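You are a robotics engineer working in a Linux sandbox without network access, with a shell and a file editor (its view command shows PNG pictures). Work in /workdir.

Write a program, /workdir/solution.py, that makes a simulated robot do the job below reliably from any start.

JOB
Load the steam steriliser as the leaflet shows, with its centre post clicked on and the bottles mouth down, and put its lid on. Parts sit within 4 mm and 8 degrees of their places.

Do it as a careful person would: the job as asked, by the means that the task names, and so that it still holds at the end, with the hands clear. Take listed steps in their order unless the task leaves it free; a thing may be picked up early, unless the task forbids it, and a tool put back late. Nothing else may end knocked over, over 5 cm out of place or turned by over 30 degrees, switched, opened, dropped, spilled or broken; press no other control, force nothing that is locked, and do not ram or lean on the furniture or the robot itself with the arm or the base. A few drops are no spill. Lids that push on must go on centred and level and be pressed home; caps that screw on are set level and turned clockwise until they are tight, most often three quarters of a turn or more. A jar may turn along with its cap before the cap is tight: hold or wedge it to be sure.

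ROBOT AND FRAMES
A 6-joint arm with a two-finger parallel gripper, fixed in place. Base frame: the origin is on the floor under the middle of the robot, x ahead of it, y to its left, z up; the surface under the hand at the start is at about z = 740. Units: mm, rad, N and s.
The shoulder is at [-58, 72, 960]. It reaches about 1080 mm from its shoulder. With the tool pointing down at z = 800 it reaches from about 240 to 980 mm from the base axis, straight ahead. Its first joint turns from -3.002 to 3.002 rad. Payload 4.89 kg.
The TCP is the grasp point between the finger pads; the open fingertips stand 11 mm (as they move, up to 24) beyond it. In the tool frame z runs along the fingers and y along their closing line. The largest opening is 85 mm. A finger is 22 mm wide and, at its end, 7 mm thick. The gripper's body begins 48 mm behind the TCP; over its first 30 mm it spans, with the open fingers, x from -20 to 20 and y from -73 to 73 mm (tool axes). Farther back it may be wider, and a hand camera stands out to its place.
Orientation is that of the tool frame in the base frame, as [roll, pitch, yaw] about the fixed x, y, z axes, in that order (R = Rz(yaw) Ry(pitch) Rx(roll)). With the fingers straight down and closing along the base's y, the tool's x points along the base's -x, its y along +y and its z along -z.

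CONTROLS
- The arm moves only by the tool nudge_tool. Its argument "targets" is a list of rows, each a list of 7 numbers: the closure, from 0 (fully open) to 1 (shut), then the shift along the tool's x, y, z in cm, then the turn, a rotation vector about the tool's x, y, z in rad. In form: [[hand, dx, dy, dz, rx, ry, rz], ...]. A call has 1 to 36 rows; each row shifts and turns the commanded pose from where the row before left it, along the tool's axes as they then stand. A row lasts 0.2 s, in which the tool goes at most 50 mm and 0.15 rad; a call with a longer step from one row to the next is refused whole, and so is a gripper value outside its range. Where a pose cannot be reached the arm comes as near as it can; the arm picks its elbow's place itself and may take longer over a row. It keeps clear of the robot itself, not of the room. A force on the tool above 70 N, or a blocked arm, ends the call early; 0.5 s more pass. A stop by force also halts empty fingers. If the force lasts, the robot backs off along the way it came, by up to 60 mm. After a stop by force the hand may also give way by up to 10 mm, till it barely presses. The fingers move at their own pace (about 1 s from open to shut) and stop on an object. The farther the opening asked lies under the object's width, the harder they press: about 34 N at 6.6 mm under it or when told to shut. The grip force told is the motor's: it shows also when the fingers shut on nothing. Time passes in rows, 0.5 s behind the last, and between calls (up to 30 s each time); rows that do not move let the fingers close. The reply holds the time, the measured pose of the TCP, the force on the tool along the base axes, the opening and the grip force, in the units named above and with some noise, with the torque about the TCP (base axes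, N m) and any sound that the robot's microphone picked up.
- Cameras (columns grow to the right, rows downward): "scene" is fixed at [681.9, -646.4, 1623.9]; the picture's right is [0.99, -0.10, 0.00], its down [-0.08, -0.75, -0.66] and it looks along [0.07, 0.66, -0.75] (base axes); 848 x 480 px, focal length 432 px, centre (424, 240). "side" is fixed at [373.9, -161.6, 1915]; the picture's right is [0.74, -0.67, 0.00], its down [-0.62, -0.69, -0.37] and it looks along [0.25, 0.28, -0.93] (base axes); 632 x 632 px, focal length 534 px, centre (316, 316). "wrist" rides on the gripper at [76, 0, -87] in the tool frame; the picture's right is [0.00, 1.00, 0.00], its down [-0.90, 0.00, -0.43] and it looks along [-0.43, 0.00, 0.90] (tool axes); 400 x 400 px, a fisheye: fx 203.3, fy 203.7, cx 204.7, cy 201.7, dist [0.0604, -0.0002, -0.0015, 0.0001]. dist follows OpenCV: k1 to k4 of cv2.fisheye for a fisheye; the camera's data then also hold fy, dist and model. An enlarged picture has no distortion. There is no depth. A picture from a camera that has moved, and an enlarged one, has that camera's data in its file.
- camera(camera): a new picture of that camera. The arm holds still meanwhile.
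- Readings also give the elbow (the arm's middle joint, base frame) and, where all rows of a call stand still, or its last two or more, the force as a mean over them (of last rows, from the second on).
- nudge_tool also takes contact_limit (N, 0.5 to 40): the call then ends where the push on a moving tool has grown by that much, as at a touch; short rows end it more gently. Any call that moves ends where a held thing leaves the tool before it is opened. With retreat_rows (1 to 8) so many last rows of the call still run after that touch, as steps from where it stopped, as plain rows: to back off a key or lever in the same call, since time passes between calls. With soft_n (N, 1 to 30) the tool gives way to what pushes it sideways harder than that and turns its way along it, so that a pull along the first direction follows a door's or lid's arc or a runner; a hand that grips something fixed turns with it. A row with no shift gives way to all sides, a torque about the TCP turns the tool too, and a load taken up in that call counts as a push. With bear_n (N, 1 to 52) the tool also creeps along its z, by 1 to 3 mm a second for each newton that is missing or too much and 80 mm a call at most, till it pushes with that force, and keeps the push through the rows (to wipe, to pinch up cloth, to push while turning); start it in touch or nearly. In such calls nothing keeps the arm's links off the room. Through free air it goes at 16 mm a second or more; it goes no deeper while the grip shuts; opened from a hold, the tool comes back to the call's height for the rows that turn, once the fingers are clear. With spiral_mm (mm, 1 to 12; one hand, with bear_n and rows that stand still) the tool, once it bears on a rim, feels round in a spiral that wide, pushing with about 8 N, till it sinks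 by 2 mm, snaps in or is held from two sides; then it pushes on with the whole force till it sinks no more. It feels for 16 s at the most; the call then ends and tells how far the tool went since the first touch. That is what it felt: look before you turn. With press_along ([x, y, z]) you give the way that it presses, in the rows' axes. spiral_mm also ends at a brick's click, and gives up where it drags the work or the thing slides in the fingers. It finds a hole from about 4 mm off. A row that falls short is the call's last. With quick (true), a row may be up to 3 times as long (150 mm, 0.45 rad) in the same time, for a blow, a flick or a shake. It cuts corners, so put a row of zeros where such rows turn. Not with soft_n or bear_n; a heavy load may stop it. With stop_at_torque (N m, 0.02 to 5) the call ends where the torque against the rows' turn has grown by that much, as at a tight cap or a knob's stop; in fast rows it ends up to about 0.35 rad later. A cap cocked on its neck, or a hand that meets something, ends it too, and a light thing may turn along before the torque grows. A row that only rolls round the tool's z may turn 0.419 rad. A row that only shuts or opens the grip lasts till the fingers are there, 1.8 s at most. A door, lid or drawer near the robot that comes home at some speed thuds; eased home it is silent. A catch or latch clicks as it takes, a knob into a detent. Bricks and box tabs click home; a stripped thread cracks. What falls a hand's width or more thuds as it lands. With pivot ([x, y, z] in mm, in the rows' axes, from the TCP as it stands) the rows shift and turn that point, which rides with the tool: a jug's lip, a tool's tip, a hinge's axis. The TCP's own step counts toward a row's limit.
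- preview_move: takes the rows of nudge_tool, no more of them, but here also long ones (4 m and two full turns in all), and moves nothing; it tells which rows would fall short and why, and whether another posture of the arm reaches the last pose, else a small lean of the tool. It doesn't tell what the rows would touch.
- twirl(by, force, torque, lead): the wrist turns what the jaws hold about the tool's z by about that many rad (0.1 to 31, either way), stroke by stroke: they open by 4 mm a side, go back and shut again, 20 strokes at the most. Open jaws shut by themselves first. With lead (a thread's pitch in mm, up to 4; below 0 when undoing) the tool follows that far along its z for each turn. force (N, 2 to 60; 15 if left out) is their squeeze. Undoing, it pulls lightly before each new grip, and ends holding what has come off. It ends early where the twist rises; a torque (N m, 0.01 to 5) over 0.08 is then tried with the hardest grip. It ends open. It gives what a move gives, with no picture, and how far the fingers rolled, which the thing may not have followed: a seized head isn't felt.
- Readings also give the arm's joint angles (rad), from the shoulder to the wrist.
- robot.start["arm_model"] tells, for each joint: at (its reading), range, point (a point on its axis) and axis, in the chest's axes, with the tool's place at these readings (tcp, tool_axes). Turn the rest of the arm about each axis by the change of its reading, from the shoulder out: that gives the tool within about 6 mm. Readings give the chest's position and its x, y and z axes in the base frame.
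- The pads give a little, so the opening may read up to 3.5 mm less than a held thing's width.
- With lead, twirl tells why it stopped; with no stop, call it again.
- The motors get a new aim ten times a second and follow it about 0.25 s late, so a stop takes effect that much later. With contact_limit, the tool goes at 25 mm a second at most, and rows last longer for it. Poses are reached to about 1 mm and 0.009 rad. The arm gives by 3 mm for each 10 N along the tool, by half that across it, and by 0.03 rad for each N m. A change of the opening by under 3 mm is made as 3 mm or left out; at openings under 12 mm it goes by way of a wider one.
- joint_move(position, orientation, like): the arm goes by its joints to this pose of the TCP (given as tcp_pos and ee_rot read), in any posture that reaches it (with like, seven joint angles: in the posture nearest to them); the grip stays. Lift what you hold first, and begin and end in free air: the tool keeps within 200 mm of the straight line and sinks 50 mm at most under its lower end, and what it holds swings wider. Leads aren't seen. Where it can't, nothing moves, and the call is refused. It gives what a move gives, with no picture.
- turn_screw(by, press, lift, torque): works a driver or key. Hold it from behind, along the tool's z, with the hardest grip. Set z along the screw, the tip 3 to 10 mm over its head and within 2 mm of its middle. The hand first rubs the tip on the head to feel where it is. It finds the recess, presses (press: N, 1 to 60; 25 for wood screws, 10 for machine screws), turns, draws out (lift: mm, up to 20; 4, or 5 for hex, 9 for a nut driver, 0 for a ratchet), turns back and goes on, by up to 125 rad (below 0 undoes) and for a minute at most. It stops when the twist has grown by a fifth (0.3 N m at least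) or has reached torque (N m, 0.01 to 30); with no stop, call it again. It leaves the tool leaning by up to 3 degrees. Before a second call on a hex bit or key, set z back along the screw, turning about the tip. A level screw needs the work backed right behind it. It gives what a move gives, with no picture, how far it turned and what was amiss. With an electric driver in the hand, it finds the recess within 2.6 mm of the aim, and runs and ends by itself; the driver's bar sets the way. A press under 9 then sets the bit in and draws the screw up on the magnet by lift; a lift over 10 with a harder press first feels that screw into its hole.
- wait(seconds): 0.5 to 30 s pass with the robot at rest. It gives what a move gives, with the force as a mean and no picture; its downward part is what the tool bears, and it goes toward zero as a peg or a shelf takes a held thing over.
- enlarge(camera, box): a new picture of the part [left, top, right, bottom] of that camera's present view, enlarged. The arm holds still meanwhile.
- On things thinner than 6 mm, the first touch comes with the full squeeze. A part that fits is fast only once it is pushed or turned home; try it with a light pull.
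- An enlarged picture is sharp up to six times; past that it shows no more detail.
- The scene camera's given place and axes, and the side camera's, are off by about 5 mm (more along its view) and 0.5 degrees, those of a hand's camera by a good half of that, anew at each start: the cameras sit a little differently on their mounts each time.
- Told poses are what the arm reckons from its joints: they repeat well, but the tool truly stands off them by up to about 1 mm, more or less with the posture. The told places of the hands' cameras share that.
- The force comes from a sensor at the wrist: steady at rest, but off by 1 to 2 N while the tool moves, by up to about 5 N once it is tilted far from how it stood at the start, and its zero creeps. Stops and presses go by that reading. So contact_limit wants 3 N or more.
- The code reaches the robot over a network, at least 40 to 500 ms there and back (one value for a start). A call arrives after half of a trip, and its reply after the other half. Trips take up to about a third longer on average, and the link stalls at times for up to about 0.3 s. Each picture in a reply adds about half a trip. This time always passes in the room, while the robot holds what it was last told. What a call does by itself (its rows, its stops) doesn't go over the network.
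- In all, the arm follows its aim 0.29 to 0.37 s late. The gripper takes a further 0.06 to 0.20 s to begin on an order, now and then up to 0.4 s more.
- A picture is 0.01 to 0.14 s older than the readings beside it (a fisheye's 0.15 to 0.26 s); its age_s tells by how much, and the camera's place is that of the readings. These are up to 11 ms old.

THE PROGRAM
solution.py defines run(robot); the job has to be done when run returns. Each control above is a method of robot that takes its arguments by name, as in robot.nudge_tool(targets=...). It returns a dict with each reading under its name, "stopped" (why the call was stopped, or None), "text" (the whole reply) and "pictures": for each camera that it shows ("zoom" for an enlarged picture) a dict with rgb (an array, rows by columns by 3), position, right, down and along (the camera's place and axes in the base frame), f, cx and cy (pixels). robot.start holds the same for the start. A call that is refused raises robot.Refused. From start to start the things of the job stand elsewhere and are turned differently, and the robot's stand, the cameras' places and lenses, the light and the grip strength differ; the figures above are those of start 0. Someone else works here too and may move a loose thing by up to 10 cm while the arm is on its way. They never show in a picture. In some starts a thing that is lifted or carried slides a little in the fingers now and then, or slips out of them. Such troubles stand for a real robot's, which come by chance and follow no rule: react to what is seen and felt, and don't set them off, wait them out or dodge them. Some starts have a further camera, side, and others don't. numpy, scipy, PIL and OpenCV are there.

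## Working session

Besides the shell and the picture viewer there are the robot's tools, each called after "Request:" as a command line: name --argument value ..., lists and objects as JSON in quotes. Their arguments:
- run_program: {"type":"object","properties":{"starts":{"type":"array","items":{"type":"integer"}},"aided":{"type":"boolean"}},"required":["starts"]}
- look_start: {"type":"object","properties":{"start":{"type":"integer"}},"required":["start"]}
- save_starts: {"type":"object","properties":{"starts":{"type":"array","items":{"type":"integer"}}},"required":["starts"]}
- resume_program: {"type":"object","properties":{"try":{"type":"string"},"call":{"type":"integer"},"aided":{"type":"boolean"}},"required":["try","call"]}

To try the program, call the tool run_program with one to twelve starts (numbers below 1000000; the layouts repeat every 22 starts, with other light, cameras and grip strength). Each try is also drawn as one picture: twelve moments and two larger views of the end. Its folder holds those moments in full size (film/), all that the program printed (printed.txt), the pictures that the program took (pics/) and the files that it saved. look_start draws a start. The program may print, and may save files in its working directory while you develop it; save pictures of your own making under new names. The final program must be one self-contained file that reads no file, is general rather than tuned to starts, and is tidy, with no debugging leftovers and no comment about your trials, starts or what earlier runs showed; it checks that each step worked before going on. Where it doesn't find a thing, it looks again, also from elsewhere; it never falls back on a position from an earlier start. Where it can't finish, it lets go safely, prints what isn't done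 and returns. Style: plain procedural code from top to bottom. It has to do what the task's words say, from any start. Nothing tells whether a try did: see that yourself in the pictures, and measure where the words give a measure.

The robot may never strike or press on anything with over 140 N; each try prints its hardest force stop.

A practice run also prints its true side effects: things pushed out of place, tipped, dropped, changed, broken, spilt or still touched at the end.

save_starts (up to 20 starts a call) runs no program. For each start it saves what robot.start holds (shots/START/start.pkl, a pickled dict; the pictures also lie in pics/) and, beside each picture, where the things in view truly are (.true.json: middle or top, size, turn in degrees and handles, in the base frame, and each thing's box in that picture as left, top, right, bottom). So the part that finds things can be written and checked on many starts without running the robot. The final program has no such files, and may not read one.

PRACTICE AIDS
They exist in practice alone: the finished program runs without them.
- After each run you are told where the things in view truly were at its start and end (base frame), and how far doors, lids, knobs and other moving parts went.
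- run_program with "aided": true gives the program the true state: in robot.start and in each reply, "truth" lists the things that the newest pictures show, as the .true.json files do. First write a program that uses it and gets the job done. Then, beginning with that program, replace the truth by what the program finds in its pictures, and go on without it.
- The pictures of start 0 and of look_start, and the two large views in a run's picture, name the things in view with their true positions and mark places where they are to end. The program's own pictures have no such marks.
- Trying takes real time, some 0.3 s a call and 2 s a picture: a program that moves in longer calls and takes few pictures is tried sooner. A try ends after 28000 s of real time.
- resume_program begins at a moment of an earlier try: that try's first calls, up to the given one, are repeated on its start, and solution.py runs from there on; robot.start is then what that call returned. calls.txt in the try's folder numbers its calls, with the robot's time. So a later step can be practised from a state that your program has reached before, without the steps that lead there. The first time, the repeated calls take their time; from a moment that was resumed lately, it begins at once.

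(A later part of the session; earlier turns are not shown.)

```bash
cd /workdir; sed -n 1,290p src/p3.py
```

```text
# ---------------------------------------------------------------- pictures

def colour_cast(rgb):
    """The colour of the light, from the nearly grey pixels of a picture."""
    pixels = rgb[rgb[..., 1] > 40].astype(np.float32)
    ratios = pixels / pixels[:, 1:2]
    return np.median(ratios[np.abs(ratios - 1).max(1) < 0.22], 0)


def make_view(picture):
    """A distortion-free picture with its camera's pose, as told and as calibrated, and what the hand hides."""
    axes = Rotation.from_matrix([picture["right"], picture["down"], picture["along"]]).as_matrix()
    view = {"rgb": cv2.GaussianBlur(picture["rgb"] / world["cast"], (0, 0), 0.7),
            "told": (np.array(picture["position"], float), axes), "f": picture["f"],
            "centre": np.array([picture["cx"], picture["cy"]]), "hidden": np.zeros(picture["rgb"].shape[:2], np.uint8)}
    view = corrected(view, world["mount error"])
    (pos, axes), gap = world["tool"], world["reply"]["finger_gap"]
    tip = fingertip(gap)
    for side in (-1, 1):
        corners = np.array([(x, side * (gap / 2 + out), tip - behind) for x in (-13, 13)
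                            for out, behind in ((-1, -1.5), (9, -1.5), (33, 42), (33, 70), (-1, 70))])
        finger = np.clip(project(view, pos + corners @ axes), -4000, 4000).astype(np.int32)
        cv2.fillConvexPoly(view["hidden"], cv2.convexHull(finger), 1)
    return view


def look(point, radius):
    """An enlarged picture of the wrist camera that shows a ball of this radius round a point."""
    lens, (pos, axes), (eye, camera) = world["lens"], world["tool"], world["mount"]
    ray = camera @ (axes @ (point - pos) - eye)
    angle = np.arctan2(np.hypot(*ray[:2]), ray[2])
    centre = [lens["cx"], lens["cy"]] + lens["f"] * angle * (1 + lens["dist"][0] * angle ** 2) * unit(ray[:2])
    half = np.clip(lens["f"] * np.arcsin(min(radius / np.linalg.norm(ray), 1)), 34, 130)
    centre = np.clip(centre, half + 10, 390 - half)
    box = [int(side) for side in (*(centre - half), *(centre + half))]
    return make_view(world["robot"].enlarge(camera="wrist", box=box)["pictures"]["zoom"])


def corrected(view, error):
    eye, axes = view["told"]
    return {**view, "eye": eye + error[3:] @ axes, "axes": Rotation.from_rotvec(error[:3]).as_matrix() @ axes}


def project(view, points):
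    local = (points - view["eye"]) @ view["axes"].T
    return view["centre"] + view["f"] * local[..., :2] / np.maximum(local[..., 2:], 1)


def on_level(view, pixels, z):
    """Where the rays through pixels meet the height z."""
    flat = (np.asarray(pixels, float) - view["centre"]) / view["f"]
    rays = np.concatenate([flat, np.ones_like(flat[..., :1])], -1) @ view["axes"]
    return view["eye"] + rays * (z - view["eye"][2]) / np.minimum(rays[..., 2:], -1e-3)


def in_picture(view, pixels):
    return ((pixels > 2) & (pixels < np.array(view["rgb"].shape[1::-1]) - 3)).all(-1)


def sample(image, pixels):
    grid = pixels.reshape(-1, pixels.shape[-2], 2).astype(np.float32)
    values = cv2.remap(image, grid[..., 0], grid[..., 1], cv2.INTER_LINEAR, borderMode=cv2.BORDER_REPLICATE)
    return values.reshape(pixels.shape[:-1] + image.shape[2:])


def shade(rgb, colour):
    """How much of a colour the pixels hold."""
    r, g, b = np.moveaxis(rgb, -1, 0)
    if colour == "teal":
        return np.minimum(g, b) - r
    if colour == "green":
        return g - np.maximum(r, b)
    if colour == "yellow":
        return np.minimum(r, g) - b
    if colour == "purple":
        return np.minimum(r + 0.3 * (b - g), b) - g
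    return np.minimum(np.minimum(r, g), b)


def tint(rgb, colour):
    """The same, free of brightness."""
    return shade(rgb, colour) / (rgb.max(-1) + 15)


def from_above(view, centre, z, half, step):
    """The picture as laid out on the height z, and the place of each of its pixels."""
    ticks = np.arange(-half, half + step / 2, step)
    x, y = np.meshgrid(centre[0] + ticks, centre[1] + ticks)
    places = np.stack([x, y, np.full_like(x, z)], -1)
    pixels = project(view, places)
    return sample(view["rgb"], pixels), places, in_picture(view, pixels)


def outline(name, pos, axis, eye):
    """Points on the outer outline of a round piece as seen from eye, and their normals."""
    profile = PROFILE[name]
    size = max(2 * profile[:, 0].max(), np.ptp(profile[:, 1]))
    spacing = size / 40
    height = (eye - pos) @ axis
    toward = eye - pos - height * axis + 1e-6
    away = np.linalg.norm(toward)
    frame = np.array([toward / away, np.cross(axis, toward / away), axis])
    step = np.diff(profile, axis=0)
    normal = unit(np.c_[step[:, 1], -step[:, 0]])
    level = normal[:, 1] * height - (normal * profile[:-1]).sum(1)
    found = []
    for i in range(len(step)):
        if abs(level[i]) < abs(normal[i, 0] * away):
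            angle = np.arccos(-level[i] / (normal[i, 0] * away))
            count = int(np.linalg.norm(step[i]) / spacing) + 1
            found += [(side * angle, *(profile[i] + step[i] * (k + 0.5) / count), *normal[i])
                      for k in range(count) for side in (-1, 1)]
        if i and step[i - 1, 0] * step[i, 1] > step[i - 1, 1] * step[i, 0]:
            angles = np.linspace(0, 2 * np.pi, 2 * int(np.pi * profile[i, 0] / spacing) + 4, endpoint=False)
            below, above = (normal[j, 0] * away * np.cos(angles) + level[j] for j in (i - 1, i))
            found += [(angle, *profile[i], *(abs(b) * normal[i - 1] + abs(a) * normal[i]))
                      for angle, a, b in zip(angles, below, above) if a * b < 0]
    angle, r, z, outward, upward = np.array(found).T
    points = r[:, None] * heading(angle) + z[:, None] * UP
    normals = unit(outward[:, None] * heading(angle) + upward[:, None] * UP)
    sight = unit([away, 0, height] - points)[:, None] * np.linspace(-size, size, 100)[:, None]
    sight += (points + 0.3 * normals)[:, None]
    outer = ~within(profile, np.hypot(sight[..., 0], sight[..., 1]), sight[..., 2]).any(1)
    return pos + points[outer] @ frame, normals[outer] @ frame


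def masked(view, things):
    """The view with these things counted as hiding what lies behind them."""
    hidden = view["hidden"].copy()
    for thing in things:
        for name, pos in solids(thing):
            rim = project(view, outline(name, pos, thing["axis"], view["eye"])[0])
            cv2.fillConvexPoly(hidden, cv2.convexHull(np.clip(rim, -4000, 4000).astype(np.int32)), 1)
    return {**view, "hidden": hidden}


def shows(view, points):
    """Which points are in the picture and not hidden."""
    pixels = project(view, points)
    return in_picture(view, pixels) & (sample(view["hidden"], pixels) == 0)


def contrast(inside, outside, kind):
    """How much a change of colour looks like the edge of a part. The rim of a cover mirrors any colour."""
    step = shade(inside, COLOUR[kind]) - shade(outside, COLOUR[kind])
    return np.maximum(step, 0.4 * np.abs(inside - outside).max(-1)) if kind == "cover" else step


def edges_near(view, kind, pixels, outward, reach):
    """For each outline point: the way in pixels to the best edge, and its step."""
    ticks = np.arange(-reach - 1.5, reach + 1.6, 0.5)
    values = sample(view["rgb"], pixels[:, None] + outward[:, None] * ticks[:, None])
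    steps, ticks = contrast(values[:, :-4], values[:, 4:], kind), ticks[2:-2]
    best = 1 + np.argmax((steps * np.exp(-0.5 * (ticks / reach) ** 2))[:, 1:-1], 1)
    before, peak, after = (steps[np.arange(len(best)), best + k] for k in (-1, 0, 1))
    return ticks[best] + np.clip(0.25 * (before - after) / np.minimum(before - 2 * peak + after, -1e-6), -1, 1), peak


def overlay(view, kind, outlines, outward):
    """How well each of several outlines lies on edges."""
    steps = contrast(sample(view["rgb"], outlines - outward), sample(view["rgb"], outlines + outward), kind)
    return np.tanh(steps / (0.3 * np.percentile(np.abs(steps[::3]), 95) + 1)).mean(1)


def fit_outline(views, thing, freedoms):
    """Fit a thing's outline to one or more views.

    Each freedom is (shift, turn, range): a way in which the thing may be off, and by how
    much. Returns the fitted thing with its "support", the share of its visible outline
    that lies on an edge, and "seen", the share that is visible.
    """
    name, pivot, pos, axis = shown(thing), middle_of(thing), thing["pos"], thing["axis"]
    views = [view for view in views if in_picture(view, project(view, pivot))]
    shifts, turns, ranges = (np.array(column, float) for column in zip(*freedoms))
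    ticks = np.linspace(-1, 1, (21, 15, 9, 5, 5)[len(ranges) - 1])
    mixes = np.array(list(itertools.product(ticks, repeat=len(ranges))))
    total = np.zeros(len(ranges))
    for stage, extent in (("grid", 1), ("grid", 0.25), ("edges", 3), ("edges", 2), ("edges", 1.5), ("judge", 2)):
        rows, seen = [], []
        for view in views:
            points, normals = outline(name, pos, axis, view["eye"])
            visible = shows(view, points)
            if visible.sum() < 15:
                continue
            seen.append(visible.mean())
            points, scale = points[visible], view["f"] / np.linalg.norm(pivot - view["eye"])
            pixels, fine = project(view, points), max(1.2, 0.5 * scale)
            outward = unit(project(view, points + 0.5 * normals[visible]) - pixels)
            flow = (project(view, points + 1e-3 * (shifts[:, None] + np.cross(turns[:, None], points - pivot))) - pixels) * 1e3
            if stage == "grid":
                width = max(1.2, 0.6 * scale * extent * ranges[0] * (ticks[1] - ticks[0]))
                outlines = pixels[::2] + np.tensordot(mixes * extent * ranges, flow[:, ::2], 1)
                rows.append(overlay(view, thing["kind"], outlines, width * outward[::2]))
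            else:
                offset, strength = edges_near(view, thing["kind"], pixels, outward, extent * fine)
                strong, light = np.percentile(strength, 75), np.median(sample(view["rgb"], pixels).max(1))
                rows.append(np.c_[strength > max(0.03 * light, 0.12 * strong), np.clip(strength / (0.6 * strong + 1e-6), 0, 1),
                                  offset / fine, (flow * outward).sum(2).T / fine])
        if not rows:
            return {**thing, "support": 0.0, "seen": 0.0}
        if stage == "grid":
            change = mixes[np.argmax(np.mean(rows, 0) - 0.02 * (mixes ** 2).sum(1))] * extent * ranges
        else:
            rows = np.concatenate(rows)
            (sharp, trust, offset), slopes = rows[:, :3].T, rows[:, 3:]
            if stage == "judge":
                return {**thing, "pos": pos, "axis": axis, "support": (sharp * (np.abs(offset) < 1)).mean(), "seen": max(seen)}
            change = np.zeros(len(ranges))
            for _ in range(5):
                weight = trust / (1 + ((offset - slopes @ change) / (0.4 * extent)) ** 2) ** 2
                change = np.linalg.solve(slopes.T * weight @ slopes + np.diag(20 / ranges ** 2),
                                         slopes.T @ (weight * offset) - 20 * total / ranges ** 2)
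        total += change
        turn = Rotation.from_rotvec(change @ turns)
        pos, axis = pivot + turn.apply(pos - pivot) + change @ shifts, turn.apply(axis)
        pivot = pivot + change @ shifts


def fit_on_level(views, thing, reach):
    """Fit a thing whose height is known and that may be off by reach; one that leans may be turned too.

    Seen from the side, its height has to give a little.
    """
    freedoms = [((1, 0, 0), (0, 0, 0), reach), ((0, 1, 0), (0, 0, 0), reach)]
    if unit(views[0]["eye"] - middle_of(thing))[2] < 0.3:
        freedoms.append((UP, (0, 0, 0), 2))
    if abs(thing["axis"][2]) < 0.98:
        freedoms.append(((0, 0, 0), UP, min(reach / size_of(thing), 0.4)))
    return fit_outline(views, thing, freedoms)


def fit_freely(views, thing, reach, lean):
    """Fit a thing that may be off by reach and by lean in any direction."""
    across = unit(np.cross(thing["axis"], [0.31, 0.95, 0.07]))
    freedoms = [(shift, (0, 0, 0), reach) for shift in np.eye(3)]
    if lean:
        freedoms += [((0, 0, 0), turn, lean) for turn in (across, np.cross(thing["axis"], across))]
    return fit_outline(views, thing, freedoms)


# ---------------------------------------------------------------- the trays and their holes

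def hole_places(view, tray):
    """The places of the small round spots on a tray's plate."""
    image, places, seen = from_above(view, tray["pos"], tray["pos"][2] + PLATE, 110, 0.5)
    radius = np.hypot(*np.mgrid[-10:11, -10:11]) * 0.5
    disc, rim = (mask.astype(np.float32) / mask.sum() for mask in (radius < 2.2, (radius > 3.4) & (radius < 4.6)))
    around = cv2.filter2D(image, -1, rim)
    spread = np.sqrt(np.maximum(cv2.filter2D(image ** 2, -1, rim) - around ** 2, 0).sum(2))
    contrast = np.linalg.norm(cv2.filter2D(image, -1, disc) - around, axis=2)
    score = (contrast - 1.5 * spread) * (tint(around, "teal") > 0.12) * seen
    peaks = (score > 0.06 * around.max(2) + 2) & (score == cv2.dilate(score, np.ones((11, 11), np.uint8)))
    found = []
    for row, col in np.argwhere(peaks[10:-10, 10:-10]) + 10:
        patch = np.s_[row - 10:row + 11, col - 10:col + 11]
        weight = np.linalg.norm(image[patch] - around[row, col], axis=2) / contrast[row, col]
        weight = np.clip(weight - 0.3, 0, 0.4) * (radius < 3.8)
        found.append((places[patch] * weight[..., None]).sum((0, 1)) / weight.sum())
    return np.array(found).reshape(-1, 3)


def tray_holes(pos, yaw):
    return pos + Rotation.from_rotvec(yaw * UP).apply(HOLES)


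def fit_holes(view, tray, reach):
    """Fit a tray's place, and its yaw to the nearest sixth of a turn, to its holes; None if too few show.

    Till the camera is calibrated, the tray may seem a little larger or smaller than it is.
    """
    spots = hole_places(view, tray) @ [1, 1j, 0]
    model, expected = HOLES @ [1, 1j, 0], tray["pos"] @ [1, 1j, 0]
    sizes = [1] if world["mount error"].any() else np.linspace(0.94, 1.06, 7)
    best = (4, None, None)
    for turn, size in itertools.product(np.radians(np.arange(-30, 30, 1.5)), sizes):
        factor = size * np.exp(1j * (tray.get("yaw", 0.0) + turn))
        centres = (spots[:, None] - factor * model).ravel()
        centres = centres[np.abs(centres - expected) < reach]
        votes = np.exp(-np.abs(centres[:, None] - centres) ** 2 / 3).sum(1) - 0.5 * abs(turn) * ("yaw" in tray)
        if votes.max(initial=0) > best[0]:
            best = (votes.max(), centres[votes.argmax()], factor)
    _, centre, factor = best
    if centre is None:
        return None
    for gate in (2.5, 1.5, 1.2):
        distance = np.abs(spots[:, None] - centre - factor * model)
        index, seen = distance.argmin(1)[distance.min(1) < gate], spots[distance.min(1) < gate]
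        if len(index) < 5:
            return None
```

```bash
cd /workdir; sed -n 291,564p src/p3.py
```

```text
        factor = ((seen - seen.mean()) * model[index].conj()).sum() / model[index].var() / len(index)
        factor /= abs(factor) if len(sizes) == 1 else 1
        centre = seen.mean() - factor * model[index].mean()
    pixels = project(view, np.c_[seen.real, seen.imag, np.full(len(seen), tray["pos"][2] + PLATE)])
    return {**tray, "pos": np.array([centre.real, centre.imag, tray["pos"][2]]), "yaw": np.angle(factor), "holes": (index, pixels)}


def station_match(view, tray):
    """How well the rims of a bare tray's stations lie on edges."""
    rims = {"peg": [(7, 46)], "mound": [(18, 16)], "plinth": [(18.5, 20)],
            "socket": [(13, 11), (16, 11)], "boss": [(9, 18.5)]}
    image = np.log(view["rgb"].mean(2) + 10)
    around = heading(np.linspace(0, 2 * np.pi, 40, endpoint=False))
    scores = []
    for name, pos in solids(tray)[2:]:
        for r, z in rims[name]:
            inner, outer = (sample(image, project(view, pos + z * UP + (r + d) * around)) for d in (-0.8, 0.8))
            scores.append(np.minimum(np.abs(inner - outer), 0.1).mean())
    return np.mean(scores)


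def fit_bare_tray(view, tray, kinds):
    """Fit a tray with nothing on it, and tell which of these kinds it is and which way it is turned."""
    found = fit_holes(view, {key: tray[key] for key in ("kind", "pos", "axis")}, 25)
    if found is None or len(found["holes"][0]) < 10:
        return None
    choices = [{**found, "kind": kind, "yaw": found["yaw"] + k * np.pi / 3} for kind in kinds for k in range(6)]
    return max(choices, key=lambda choice: station_match(view, choice))


# ---------------------------------------------------------------- finding things

LEAST_TINT = {"teal": 0.15, "green": 0.09, "yellow": 0.11, "purple": 0.07}


def disc(diameter):
    side = int(max(diameter, 1)) | 1
    return cv2.getStructuringElement(cv2.MORPH_ELLIPSE, (side, side))


def blob_guesses(view, kind):
    """Rough poses for upright things of a kind, from patches of their colour and size."""
    model = resting(kind, np.zeros(3))
    width = 2 * PROFILE[shown(model)][:, 0].max()
    z = middle_of(model)[2] + (30 if kind == "base" else 0)
    scale = view["f"] / np.linalg.norm(on_level(view, (200, 200), z) - view["eye"])
    if COLOUR[kind] == "white":
        grey = shade(view["rgb"], "white")
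        masks = [cv2.morphologyEx(binary_fill_holes(grey > level).astype(np.uint8), cv2.MORPH_OPEN,
                                  disc(0.55 * width * scale)) for level in np.geomspace(25, 200, 10)]
    else:
        strength = tint(view["rgb"], COLOUR[kind])
        masks = [(strength > LEAST_TINT[COLOUR[kind]] * factor).astype(np.uint8) for factor in (1, 1.7)]
    guesses = []
    for mask in masks:
        for contour in cv2.findContours(mask, cv2.RETR_EXTERNAL, cv2.CHAIN_APPROX_NONE)[0]:
            if len(contour) < 12:
                continue
            shape = cv2.moments(cv2.convexHull(on_level(view, contour[:, 0], z)[:, :2].astype(np.float32)))
            if 0.4 < shape["m00"] / (np.pi * width ** 2 / 4) < (3.5 if kind == "lid" else 2.4):
                guess = resting(kind, np.array([shape["m10"], shape["m01"]]) / shape["m00"])
                if all(level_distance(guess["pos"], other["pos"]) > 8 for other in guesses):
                    guesses.append(guess)
    return guesses


def post_guesses(view, z):
    """Rough poses for the post lying at the height z, from bright bars that are dark on both sides."""
    image, places, seen = from_above(view, on_level(view, (200, 200), z), z, 450, 3)
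    grey = np.log(shade(image, "white") + 10)
    along, across = np.meshgrid(np.linspace(-45, 45, 7), (-21, 0, 21))
    rows, cols = np.nonzero(seen & (grey > cv2.blur(grey, (21, 21)) + 0.25))
    if not len(rows):
        return []
    angles = np.radians(np.arange(0, 180, 6))
    scores = []
    for angle in angles:
        offsets = (along.reshape(-1, 1) * heading(angle) + across.reshape(-1, 1) * heading(angle + np.pi / 2))[:, :2] / 3
        values = sample(grey, np.c_[cols, rows][None] + offsets[:, None]).reshape(3, 7, -1)
        scores.append(np.sort(values[1] - np.maximum(values[0], values[2]), 0)[:4].mean(0))
    scores = np.array(scores)
    guesses = []
    while scores.max() > 0.4 and len(guesses) < 12:
        turn, spot = np.unravel_index(scores.argmax(), scores.shape)
        centre = places[rows[spot], cols[spot]]
        for axis in (leaning(np.radians(RESTS["post"][0]), angles[turn] + half) for half in (0, np.pi)):
            guesses += [centred("post", centre + axis * offset, axis) for offset in (-20, 0, 20)]
        scores[:, np.linalg.norm(places[rows, cols] - centre, axis=1) < 80] = 0
    return guesses


def looks_right(view, thing):
    """Whether the colours inside a fitted outline are those of its kind."""
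    kind = thing["kind"]
    points, _ = outline(shown(thing), thing["pos"], thing["axis"], view["eye"])
    rim, centre = project(view, points), project(view, middle_of(thing))
    inside = sample(view["rgb"], np.concatenate([centre + (rim - centre) * k for k in (0.85, 0.7, 0.5)]))
    outside = sample(view["rgb"], centre + (rim - centre) * 1.25)
    if COLOUR[kind] == "white":
        brighter = np.median(shade(inside, "white")) / np.median(shade(outside, "white") + 1)
        neutral = max(np.median(tint(inside, colour)) for colour in ("green", "teal", "purple")) < 0.07
        return neutral and brighter > (1.1 if kind == "bottle" else 1.5)
    strength = np.percentile(tint(inside, COLOUR[kind]), 70)
    if COLOUR[kind] in ("green", "yellow") and (strength > 0.3) != (kind in ("ring", "soother")):
        return False
    return strength > LEAST_TINT[COLOUR[kind]]


def sightings(view, kind):
    """The things of a kind that a view shows standing on the table; the post lies."""
    found = []
    for guess in post_guesses(view, TABLE + 15) if kind == "post" else blob_guesses(view, kind):
        if np.linalg.norm(guess["pos"][:2]) > 1400:
            continue
        thing = fit_on_level([view], guess, 15)
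        if thing["support"] > 0.6 and thing["seen"] > 0.6 and looks_right(view, thing):
            found.append({**thing, "view": view})
    found.sort(key=lambda thing: -thing["support"])
    return [thing for i, thing in enumerate(found)
            if all(level_distance(middle_of(thing), middle_of(other)) > 35 for other in found[:i])]


def find_leaflet(views, base):
    """The middle of the leaflet's lower edge and the direction behind it; None if it doesn't show."""
    width = np.linspace(-1, 1, 15)[:, None] * (LEAFLET_HALF_WIDTH - 8)
    slope = unit([0, LEAFLET_DEPTH, LEAFLET_HEIGHT])
    across = np.array([1.0, 0, 0])
    rim = [width * across] + [side * LEAFLET_HALF_WIDTH * across + np.linspace(15, 100, 4)[:, None] * slope for side in (-1, 1)]
    inward = np.repeat([slope, across, -across], [len(part) for part in rim], 0)
    rim = np.concatenate(rim)
    greys = [np.log(cv2.dilate(shade(view["rgb"], "white"), disc(3)) + 10) for view in views]
    best, spans = np.r_[base["pos"][:2], np.arctan2(base["pos"][1], base["pos"][0])], np.array([600, 600, 1.5])
    for counts, margin in (((41, 41, 31), 25), ((11, 11, 11), 8), ((9, 9, 9), 4)):
        grid = best + np.array(list(itertools.product(*(np.linspace(-1, 1, n) for n in counts)))) * spans
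        grid = grid[((grid[:, :2] - base["pos"][:2]) * heading(grid[:, 2])[:, :2]).sum(1) > 100]
        back = heading(grid[:, 2])
        frames = np.stack([np.cross(back, UP), back, np.broadcast_to(UP, back.shape)], 1)
        foot = np.c_[grid[:, :2], np.full(len(grid), TABLE)][:, None]
        inner, outer = (foot + (rim + side * margin * inward) @ frames for side in (1, -1))
        total, count = 0, 1e-3
        for view, grey in zip(views, greys):
            a, b = project(view, inner), project(view, outer)
            seen = in_picture(view, a) & in_picture(view, b)
            total, count = total + np.clip(sample(grey, a) - sample(grey, b), -0.7, 0.7) * seen, count + seen
        score = (total / count).mean(1)
        best, spans = grid[score.argmax()], 3 * spans / (np.array(counts) - 1)
    return (np.r_[best[:2], TABLE], heading(best[2])) if score.max() > 0.35 else None


def recognise(views, kind):
    """The things of a kind that the views show, the surest first."""
    groups = []
    for view in views:
        for thing in sightings(view, kind):
            if world["leaflet"] and leaflet_distance(middle_of(thing)[None])[0] < 0:
                continue
            thing["weight"] = (thing["support"] - 0.5) ** 2 * thing["seen"] * 500 / np.linalg.norm(thing["pos"] - view["eye"])
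            for group in groups:
                if level_distance(middle_of(group[0]), middle_of(thing)) < 30:
                    group.append(thing)
                    break
            else:
                groups.append([thing])
    groups.sort(key=lambda group: -sum(thing["weight"] for thing in group))
    return [max(group, key=lambda thing: thing["weight"]) for group in groups]


def suspects(views, kind, around, half):
    """Points near a place where the views agree on a patch of a kind's colour that the map doesn't explain.

    A bottle is told by its green stars.
    """
    colour = "green" if kind == "bottle" else COLOUR[kind]
    alike = [thing for thing in world["things"] if COLOUR[thing["kind"]] == colour or (colour, thing["kind"]) == ("green", "bottle")]
    radius, ticks = PROFILE["knob" if kind == "lid" else kind][:, 0].max(), np.arange(-half, half, 7.0)
    points = np.stack(np.meshgrid(around[0] + ticks, around[1] + ticks, TABLE + np.arange(12, 280, 12)), -1).reshape(-1, 3)
    low = points[:, 2] < TABLE + (70 if kind == "bottle" else 40)
    over_base = np.linalg.norm((points - world["centre"])[:, :2], axis=1) < 125
    points = points[points[:, 2] > TABLE + 185 if kind == "lid" else low | over_base]
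    if world["leaflet"]:
        points = points[leaflet_distance(points) > 0]
    score = -(points[:, 2] - TABLE) / 2000
    for view in views:
        size = radius * view["f"] / (view["eye"][2] - TABLE)
        strength = tint(view["rgb"], colour)
        mask = ((strength > LEAST_TINT[colour]) & (masked(view, alike)["hidden"] == 0)).astype(np.uint8)
        if kind == "bottle":
            mask = cv2.dilate(mask, disc(0.7 * size))
        share = cv2.GaussianBlur(mask.astype(np.float32), (0, 0), 0.7 * size)
        pixels = project(view, points)
        for first in range(0, len(points), 30000):
            part = np.s_[first:first + 30000]
            score[part] += shows(view, points[part]) * (sample(share, pixels[part]) - 0.1)
    found = []
    while len(found) < 4 and score.max(initial=0) > 0.2:
        found.append(points[score.argmax()])
        score[np.linalg.norm((points - found[-1]) * [1, 1, 0.3], axis=1) < 1.6 * radius] = 0
    return found


def unblocked(views, point, things):
    """The views in which none of these things stands in the line of sight to a point; all of them if there is none."""
    way = np.arange(30, 300, 3.0)[:, None]
    return [view for view in views if free_space(point + way * unit(view["eye"] - point), things).min() > 0] or views


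def identify(views, kind, point):
    """The pose, however it stands or lies, in which a thing with its middle near a point best fits the views."""
    def best(things):
        return max(things, key=lambda thing: thing["support"])

    def axes(leans, count):
        return [leaning(lean, azimuth) for lean in np.radians(leans)
                for azimuth in np.linspace(0, 2 * np.pi, max(round(count * np.sin(lean)), 1), endpoint=False)]

    views = unblocked(views, point, world["things"])
    floor = max([0] + [above_table(tray) + PLATE for tray in world["things"]
                       if tray["kind"] in STATIONS and kind in RESTS and level_distance(tray["pos"], point) < 90])
    found = best(fit_on_level(views, resting(kind, point, axis, floor), 18) for axis in axes((0, *RESTS.get(kind, ())), 14))
    if found["support"] < 0.85:
        leans = (0, 45, 90, 135, 180) if kind in RESTS else (0,)
        free = [fit_freely(views, centred(kind, point, axis), 12, 0.45 * (kind != "lid")) for axis in axes(leans, 8)]
        free = best([found] + [thing for thing in free if above_table(thing) > floor - 7])
        free = fit_freely(views, free, 4, 0.15 * (kind != "lid"))
        if free["support"] > found["support"] + 0.1 and above_table(free) > floor - 4:
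            return free
    return found


def fit_on_seat(views, kind, seat):
    """A thing standing on a seat, as well as it fits in the second best of the views."""
    fits = [fit_on_level([view], {"kind": kind, "pos": seat, "axis": UP}, 4) for view in views]
    return {**sorted(fits, key=lambda fit: fit["support"])[-2], "pos": np.median([fit["pos"] for fit in fits], 0)}


def refit(views, thing):
    views = unblocked(views, middle_of(thing), others(thing))
    return fit_on_level(views, thing, 12) if above_table(thing) < 2 else fit_freely(views, thing, 8, 0)


def is_new(thing):
    return all(np.linalg.norm(middle_of(thing) - middle_of(other)) > 0.8 * size_of(other)
               for other in world["things"] if other["kind"] == thing["kind"])


def leads(views, kind, around, half):
    """Points at which the views may show a thing of this kind that isn't on the map."""
    points = [] if kind in ("post", "base") else suspects(views, kind, around, half)
    if COLOUR[kind] == "white":
        points += [middle_of(thing) for thing in recognise(views, kind) if is_new(thing)][:2]
    return points


def rediscover(views, kind, around, seats):
    """A thing of this kind that views from several sides show and the map lacks; None if there is none.

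    It may have dropped onto one of these seats.
    """
    fits = itertools.chain((fit_on_seat(views, kind, seat) for seat in seats),
                           (identify(views, kind, point) for point in leads(views, kind, around, 260)))
    if kind == "post":
        fits = itertools.chain(fits, (fit_freely(views, fit_freely(views, fit_on_level(views[:1], guess, 15), 14, 0.35), 5, 0.1)
                                      for z in (75, 100) for guess in post_guesses(views[0], TABLE + z)
                                      if level_distance(middle_of(guess), world["centre"]) < 130))
    best = None
    for found in fits:
        showing = [view for view in views if shows(view, middle_of(found)[None])[0]]
        log("   fit", kind, middle_of(found).round(), round(np.degrees(lean_of(found))), round(above_table(found)), round(found["support"], 2), [int(looks_right(view, found)) for view in showing])  #dev
        if found["support"] > (best["support"] if best else 0.55) and is_new(found):
            if sum(looks_right(view, found) for view in showing) >= 2:
                best = found
                if best["support"] > 0.7:
                    break
    return best
```

```bash
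cd /workdir; sed -n 1,350p src/p4.py
```

```text
# ---------------------------------------------------------------- the map of the table

# Rings of wide pictures: distance from the robot, tilt of the hand, bearings about the base in degrees
SURVEYS = (((430, -0.15, (-25, 15, 55)), (540, 0.0, (50, 20, -10, -35)), (680, 0.3, (-38, -15, 8, 31, 54))),
           ((600, 0.15, (68, 42, 18, -3, -25, -48)), (460, -0.05, (-40, -5, 35, 72))),
           ((700, 0.45, (-50, -27, -4, 20, 43, 66)), (430, -0.3, (80, 35, -5, -45))))
SURVEY_HEIGHT = 1230.0


def survey_pose(distance, angle, tilt):
    return within_reach(hand_pose(np.r_[SHOULDER[:2], SURVEY_HEIGHT] + distance * heading(angle), angle, tilt))


def rough_bearing():
    """The direction in which the scene camera shows the teal trays."""
    for attempt in range(3):
        picture = world["robot"].camera(camera="scene")["pictures"]["scene"]
        view = {"eye": np.array(picture["position"]), "f": picture["f"], "centre": np.array([picture["cx"], picture["cy"]]),
                "axes": np.array([picture["right"], picture["down"], picture["along"]])}
        rgb = cv2.blur(picture["rgb"].astype(np.float32), (3, 3))
        teal = (tint(rgb, "teal") > 0.2) & (np.abs(rgb[..., 1] - rgb[..., 2]) < 0.22 * rgb.max(2))
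        places = on_level(view, np.argwhere(cv2.erode(teal.astype(np.uint8), disc(7)))[:, ::-1], TABLE + 10)
        places = places[(np.linalg.norm(places - SHOULDER, axis=1) < 1000) & (places[:, 0] > -100)]
        if len(places) > 100:
            return np.percentile(bearing(places), (5, 95)).mean()
        travel(survey_pose(450, 1.0 - attempt, 0))
    return bearing(world["pose"])


def wide_view():
    return make_view(world["robot"].enlarge(camera="wrist", box=[100, 70, 310, 280])["pictures"]["zoom"])


def survey(rings, middle):
    views = []
    for distance, tilt, angles in rings:
        for angle in middle + np.radians(angles):
            travel(survey_pose(distance, angle, tilt))
            views.append(wide_view())
            keep("survey", views[-1])  #dev
    return views


def add_things(views, kind, count):
    """Put things of a kind that the views show on the map, till it has so many."""
    for thing in recognise(views, kind):
        apart = all(level_distance(middle_of(thing), middle_of(other)) > max(30, PROFILE[other["kind"]][:, 0].max())
                    for other in world["things"])
        if apart and number_of(kind) < count:
            world["things"].append(thing)


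def map_table():
    """Find the leaflet and all the parts. Both trays count as racks until they are seen from close by."""
    wanted = {**COUNT, "rack": 2, "deck": 0}
    middle, views = rough_bearing(), []
    for rings in SURVEYS:
        views += survey(rings, middle)
        world["things"] = []
        add_things(views, "base", 1)
        if world["things"]:
            world.update(centre=known("base")["pos"], leaflet=find_leaflet(views, known("base")))
            middle = bearing(world["centre"])
        for kind, count in wanted.items():
            if number_of(kind) < count:
                add_things(views, kind, count)
        missing = [kind for kind, count in wanted.items() if number_of(kind) < count]
        log("missing", missing, world["leaflet"])  #dev
        if not missing and world["leaflet"]:
            return


def viewpoint(point, height, turn=0.0, back=0.0):
    """A pose about so high over a point and so far back from it, with the yaw about so far off its bearing."""
    yaws = bearing(point) + np.linspace(-2.6, 2.6, 27)
    poses = np.array([within_reach(hand_pose(point + (height + more) * UP - back * heading(yaw), yaw, back / 450))
                      for more in (0, 50, 100, 160) for yaw in yaws])
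    cost = awkwardness([poses], world["reply"]["finger_gap"], world["things"])
    return poses[np.argmin(10 * cost + np.abs(poses[:, 3] - bearing(point) - turn) + poses[:, 2] / 60)]


def inspect_tray(tray, kinds):
    """Tell from close by which of these kinds a tray is, where exactly, and how it is turned; whether that worked."""
    for height, turn in ((130, 0.0), (180, 1.5), (110, -1.5)):
        travel(viewpoint(tray["pos"], height, turn))
        view = look(tray["pos"], 125)
        found = fit_bare_tray(view, tray, kinds)
        keep("tray", view, found)  #dev
        if found:
            tray.update(found)
            return True
    return False


def calibrate(tray):
    """Find how the wrist camera sits on its mount, from a tray's holes as seen from all sides; whether that worked."""
    shots = []
    for height, turn in ((130, 0.0), (200, -0.8), (100, -2.3), (110, 2.3), (220, 1.2)):
        travel(viewpoint(tray["pos"], height, turn))
        view = look(tray["pos"], 115)
        found = fit_holes(view, tray, 25)
        keep("calibration", view, found)  #dev
        if found and len(found["holes"][0]) > 8:
            shots.append((view, *found["holes"]))
            tray = found
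    if len(shots) < 4:
        return False

    def misfit(values):
        holes = tray_holes(np.r_[values[6:8], TABLE], values[8])
        errors = [project(corrected(view, values[:6]), holes[index]) - pixels for view, index, pixels in shots]
        return np.r_[np.concatenate(errors).ravel(), values[:3] / 0.02, values[3:6] / 10]

    fit = least_squares(misfit, np.r_[np.zeros(6), tray["pos"][:2], tray["yaw"]], loss="soft_l1", f_scale=0.5)
    log("calibration", fit.x.round(4), np.percentile(np.abs(fit.fun), (50, 85)).round(2), [len(s[1]) for s in shots])  #dev
    if np.percentile(np.abs(fit.fun), 85) > 1.0:
        return False
    world["mount error"] = fit.x[:6]
    for thing in world["things"]:
        thing.update(fit_on_level([corrected(thing["view"], fit.x[:6])], thing, 10))
    return True


def take_stock():
    """Map the table, calibrate the wrist camera, and tell the rack from the deck."""
    for _ in range(3):
        map_table()
        trays = sorted(loose("rack"), key=lambda tray: abs(level_distance(tray["pos"], SHOULDER) - 520))
        if len(trays) == 2 and number_of("base") and (world["mount error"].any() or any(map(calibrate, trays))):
            if all(inspect_tray(tray, STATIONS) for tray in trays) and number_of("deck") == 1:
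                world["spots"] = [thing["pos"] for thing in loose("bottle")] + [
                    tray["pos"] + 50 * side for tray in trays for side in (0, *heading(np.arange(6) * np.pi / 3))]
                return
    raise Trouble("the base and its trays can't be made out")


def search(place):
    """Look at a place from three sides and bring the map up to date round it; the views."""
    over_base = level_distance(place, world["centre"]) < 125
    top = max([TABLE + 20] + [middle_of(thing)[2] for thing in world["things"] if over_base and "placed" in thing])
    place, views = np.r_[place[:2], top], []
    set_gap(OPEN)
    for turn in (0, 1.9, -1.9):
        travel(viewpoint(place, 250, turn, 90))
        views.append(look(place, 190))
        keep("search", views[-1])  #dev
    for thing in [thing for kind in SEAT for thing in loose(kind) if level_distance(middle_of(thing), place) < 150]:
        found = refit(views, thing)
        log("   refit", thing["kind"], (found["pos"] - thing["pos"]).round(1), round(found["support"], 2), round(found["seen"], 2))  #dev
        if found["support"] > 0.55:
            thing.update(found)
        elif found["seen"] > 0.6:
            world["things"] = others(thing)
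    built = [thing["kind"] for thing in world["things"] if "placed" in thing]
    for kind, count in COUNT.items():
        seats = [seat_of(kind, angle) for step, angle in STEPS if step == kind and SEAT[kind][0] in built]
        while number_of(kind) < count:
            found = rediscover(views, kind, place, seats)
            if not found:
                break
            world["things"].append(found)
            log("found", kind, middle_of(found).round(), round(np.degrees(lean_of(found))), round(above_table(found)))  #dev
            check(found)  #dev
    return views


def find_again(kind):
    """Search where the map is in doubt, and then all over the table till no part of this kind is missing."""
    searched = [] if world["doubt"] is None else [world["doubt"]]
    views = search(world["doubt"]) if searched else []
    world["doubt"] = None
    for rings in ((), *SURVEYS):
        for sought in ("base", kind):
            if number_of(sought) < COUNT[sought]:
                views = survey(rings, bearing(world["centre"])) or views
                for point in leads(views, sought, world["centre"], 800)[:3] if views else []:
                    if number_of(sought) < COUNT[sought] and all(level_distance(point, place) > 50 for place in searched):
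                        searched.append(point)
                        search(point)


# ---------------------------------------------------------------- choosing grips

# How high on a standing part the fingertips grip, and how wide it is there
GRIP = {"rack": (8, 19.4), "deck": (8.5, 26), "lid": (187, 33.2), "post": (60, 22), "cover": (8, 53.4),
        "bottle": (72, 53.6), "teat": (4, 29.2), "ring": (2.5, 53), "cup": (8, 35.3), "soother": (13.5, 23)}
# The same for the middle of the pads on a fallen part, which leans by more than FALLEN
FALLEN_GRIP = {"post": (68, 22), "cover": (14, 53.4), "bottle": (62, 53.6), "teat": (4, 38), "ring": (8, 53),
               "cup": (6, 38.8), "soother": (12, 42)}
FALLEN, UPRIGHT = 0.7, 0.12
THIN = ("cover", "bottle", "teat", "cup")  # these are squeezed by 8 mm, the others with full force
# What a part goes on, how high on it, and from how much higher it is lowered
SEAT = {"rack": ("base", 50, 34), "post": ("rack", 4, 42), "cover": ("rack", 4, 32), "bottle": ("rack", 4, 62),
        "deck": ("rack", 116, 62), "teat": ("deck", 20, 33), "ring": ("deck", 5.5, 68), "cup": ("deck", 4, 34),
        "soother": ("deck", 4, 28), "lid": ("base", 52, 195)}
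PRESSED = ("post", "lid")
APPROACH = 65.0
MARGIN = 13.0  # by which the fingers open wider than a part


def hold_of(thing):
    return FALLEN_GRIP[thing["kind"]] if lean_of(thing) > FALLEN and thing["kind"] in RESTS else GRIP[thing["kind"]]


def grip_pose(thing, yaw, tilt, roll, offset):
    """The pose in which the pads lie on both sides of a thing's axis, so far along it from the usual place."""
    height, width = hold_of(thing)
    pose = hand_pose(np.zeros(3), yaw, tilt, roll)
    axes = hand_axes(pose)
    anchor = thing["pos"] + thing["axis"] * (height + offset)
    if lean_of(thing) < FALLEN:
        sine, _, cosine = -axes @ thing["axis"]
        across, depth = 5.5 * np.clip(sine / 0.4, -1, 1), 3 + 3 * abs(sine)
        anchor += thing["axis"] * (FINGER_HALF_WIDTH * abs(sine) - across * sine + depth * cosine)
    else:
        corner = np.abs(axes[:2, 2]) @ [FINGER_HALF_WIDTH, width / 2 + 13]
        across, depth = 0.0, np.clip((anchor[2] - TABLE - 2.5 - corner) / -axes[2, 2], 3, 11)
    pose[:3] = anchor - [across, 0, fingertip(width) - depth] @ axes
    return pose


def as_held(thing, pos, axes):
    """A thing as the fingers of a tool at pos will hold it; they centre it."""
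    held = in_tool(thing, pos, axes)
    return {**held, "pos": held["pos"] * [1, 0, 1], "axis": unit(held["axis"] * [1, 0, 1]), "width": hold_of(thing)[1],
            "pick-ups": thing.get("pick-ups", 0) + 1}


def upright_tilt(held):
    """The tilt of the hand at which the held thing is upright."""
    return np.arctan2(-held["axis"][0], -held["axis"][2])


def seat_of(kind, angle):
    carrier, height, _ = SEAT[kind]
    return (known(carrier)["pos"] if angle is None else station(known(carrier), angle)) + height * UP


def seating_pose(held, seat, yaw):
    """The pose that stands the held thing upright on a seat."""
    pose = hand_pose(seat, yaw, upright_tilt(held))
    pose[:3] -= held["pos"] @ hand_axes(pose)
    return pose


def best_seating(held, seat, things):
    """The roomiest way to set the held thing on a seat: cost and pose."""
    kind, ahead = held["kind"], bearing(seat)
    yaws = ahead + np.radians(np.arange(-195, 196, 7.5))
    if kind == "deck":
        turn = known("rack")["yaw"] - in_room(held, seat, hand_axes(seating_pose(held, seat, 0.0)))["yaw"]
        yaws = ahead + wrap(turn - ahead, 2 * np.pi / 3) + np.arange(-1, 2) * 2 * np.pi / 3
    poses = np.array([seating_pose(held, seat, yaw) for yaw in yaws])
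    stops = [poses, raised(poses, 20), raised(poses, SEAT[kind][2]), backed(poses, 30), backed(poses, APPROACH)]
    cost = awkwardness(stops, held["width"] + 10, things) + 0.05 * np.abs(yaws - ahead)
    return cost.min(), poses[cost.argmin()]


def resting_pose(held, spot, yaw, lean):
    """The pose that brings the held thing down over a spot at a lean, till it or a finger nearly touches the table."""
    pose = hand_pose(np.zeros(3), yaw, upright_tilt(held) - np.sign(upright_tilt(held)) * lean)
    axes = hand_axes(pose)
    pose[:3] = resting(held["kind"], spot, held["axis"] @ axes)["pos"] - held["pos"] @ axes
    pose[2] = max(pose[2], TABLE + 3.5 + np.abs(axes[::2, 2]) @ [FINGER_HALF_WIDTH, fingertip(held["width"])])
    return pose


def room_at(spots, things):
    """How far spots on the table are from the leaflet and these things."""
    free = np.min([np.linalg.norm((spots - middle_of(thing))[:, :2], axis=1) - spread(thing) for thing in things], 0)
    return np.minimum(free, leaflet_distance(spots)) if world["leaflet"] else free


def roomy_spots(radius, things):
    """The roomiest of the places where parts stood at first, each with turns of the hand off its bearing and a cost."""
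    spots = np.array(world["spots"])
    free = room_at(spots, things) - radius
    return [(spots[i], turn, 20 / free[i] + 0.1 * abs(turn)) for i in np.argsort(-free)[:7] if free[i] > 8
            for turn in np.radians(np.arange(-180, 181, 30))]


def best_rest(held, things):
    """The roomiest way to put the held thing on the table, so that it will stand if that can be: cost and pose.

    A ring may be let go from a little higher, which gives the hand room to turn it over. What has to lie
    is laid across the arm, where the next grip can stand it up.
    """
    kind, profile = held["kind"], PROFILE[held["kind"]]
    rights_itself = 0.8 * np.arctan(2 * profile[1, 0] / profile[-1, 1]) if kind in RESTS else 0.1
    rests = [] if kind == "post" else [(lean, 0, 2 * lean) for lean in np.arange(0, rights_itself, 0.12)]
    if kind == "ring":
        rests += [(rights_itself, height, height / 5) for height in (20, 30, 40)]
    elif kind in RESTS:
        rests.append((np.radians(RESTS[kind][0]), 0, 0 if kind == "post" else 6 * held["pick-ups"] ** 2))
    ways = roomy_spots(spread({"kind": kind, "axis": leaning(rests[-1][0], 0.0)}), things)
    best = (np.inf, None)
    for lean, height, price in rests:
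        if ways and price < best[0]:
            poses = raised(np.array([resting_pose(held, spot, bearing(spot) + turn, lean) for spot, turn, _ in ways]), height)
            cost = awkwardness([poses, raised(poses, 25), backed(poses, 30), backed(poses, APPROACH)], held["width"] + 10, things)
            cost += [price + more + abs(np.cos(turn)) * (lean > 1.5) for _, turn, more in ways]
            if cost.min() < best[0]:
                best = (cost.min(), poses[cost.argmin()])
    return best


def grip_choices(thing):
    """Ways to grip a thing, the plainest first: cost, yaws, and the tilt, roll and offset."""
    ahead, lean = bearing(thing["pos"]), lean_of(thing)
    any_yaw = ahead + np.radians(np.arange(-195, 196, 15))
    if lean < UPRIGHT:
        return [(3 * size, any_yaw, (tilt, 0, 0)) for size in np.arange(0, 1.25, 0.15) for tilt in {size, -size}]
    azimuth = ahead + wrap(np.arctan2(*thing["axis"][1::-1]) - ahead)
    rolls = (0, -0.2, 0.2, -0.4, 0.4) if abs(lean - np.pi / 2) < 0.05 else (0,)
    offsets = (0, -19, 19) if thing["kind"] in ("post", "bottle") else (0,)
    choices = []
    for side, tilt, roll, offset in itertools.product((1, -1), np.arange(-1.35, 1, 0.15), rolls, offsets):
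        yaws = any_yaw if lean > np.pi - UPRIGHT else azimuth + np.pi * np.array((-2, 0, 2) if side > 0 else (-1, 1))
        price = 1.2 * (tilt + side * lean / 2) ** 2 + 4 * abs(roll) + abs(offset) / 40
        choices.append((price, yaws, (tilt, roll, offset)))
    return sorted(choices, key=lambda choice: choice[0])


def closes_well(thing, pose):
    """Whether the fingers close on the intended place of a thing, and on nothing wider."""
    centres, radii, _ = hand_balls(hold_of(thing)[1])
    return (solid_distance(thing["kind"], thing["pos"], thing["axis"], pose[:3] + centres @ hand_axes(pose)) - radii).min() > -2


def best_grip(thing, seat):
    """The grip that is roomiest here and at the seat, or without one on the table: cost, and yaw, tilt, roll, offset."""
    best = (np.inf, None)
    for price, yaws, rest in grip_choices(thing):
        if price >= best[0]:
            break
        poses = np.array([grip_pose(thing, yaw, *rest) for yaw in yaws])
        if not closes_well(thing, poses[0]):
            continue
        stops = [poses, backed(poses, 30), backed(poses, APPROACH), raised(poses, 30)]
        cost = awkwardness(stops, hold_of(thing)[1] + MARGIN, world["things"])
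        cost += price + 0.05 * np.abs(yaws - bearing(thing["pos"]))
        total, pose = cost.min(), poses[cost.argmin()]
        if total < best[0]:
            held = as_held(thing, pose[:3], hand_axes(pose))
            total += (best_rest(held, others(thing)) if seat is None else best_seating(held, seat, others(thing)))[0]
        if total < best[0]:
            best = (total, (pose[3], *rest))
    return best
```

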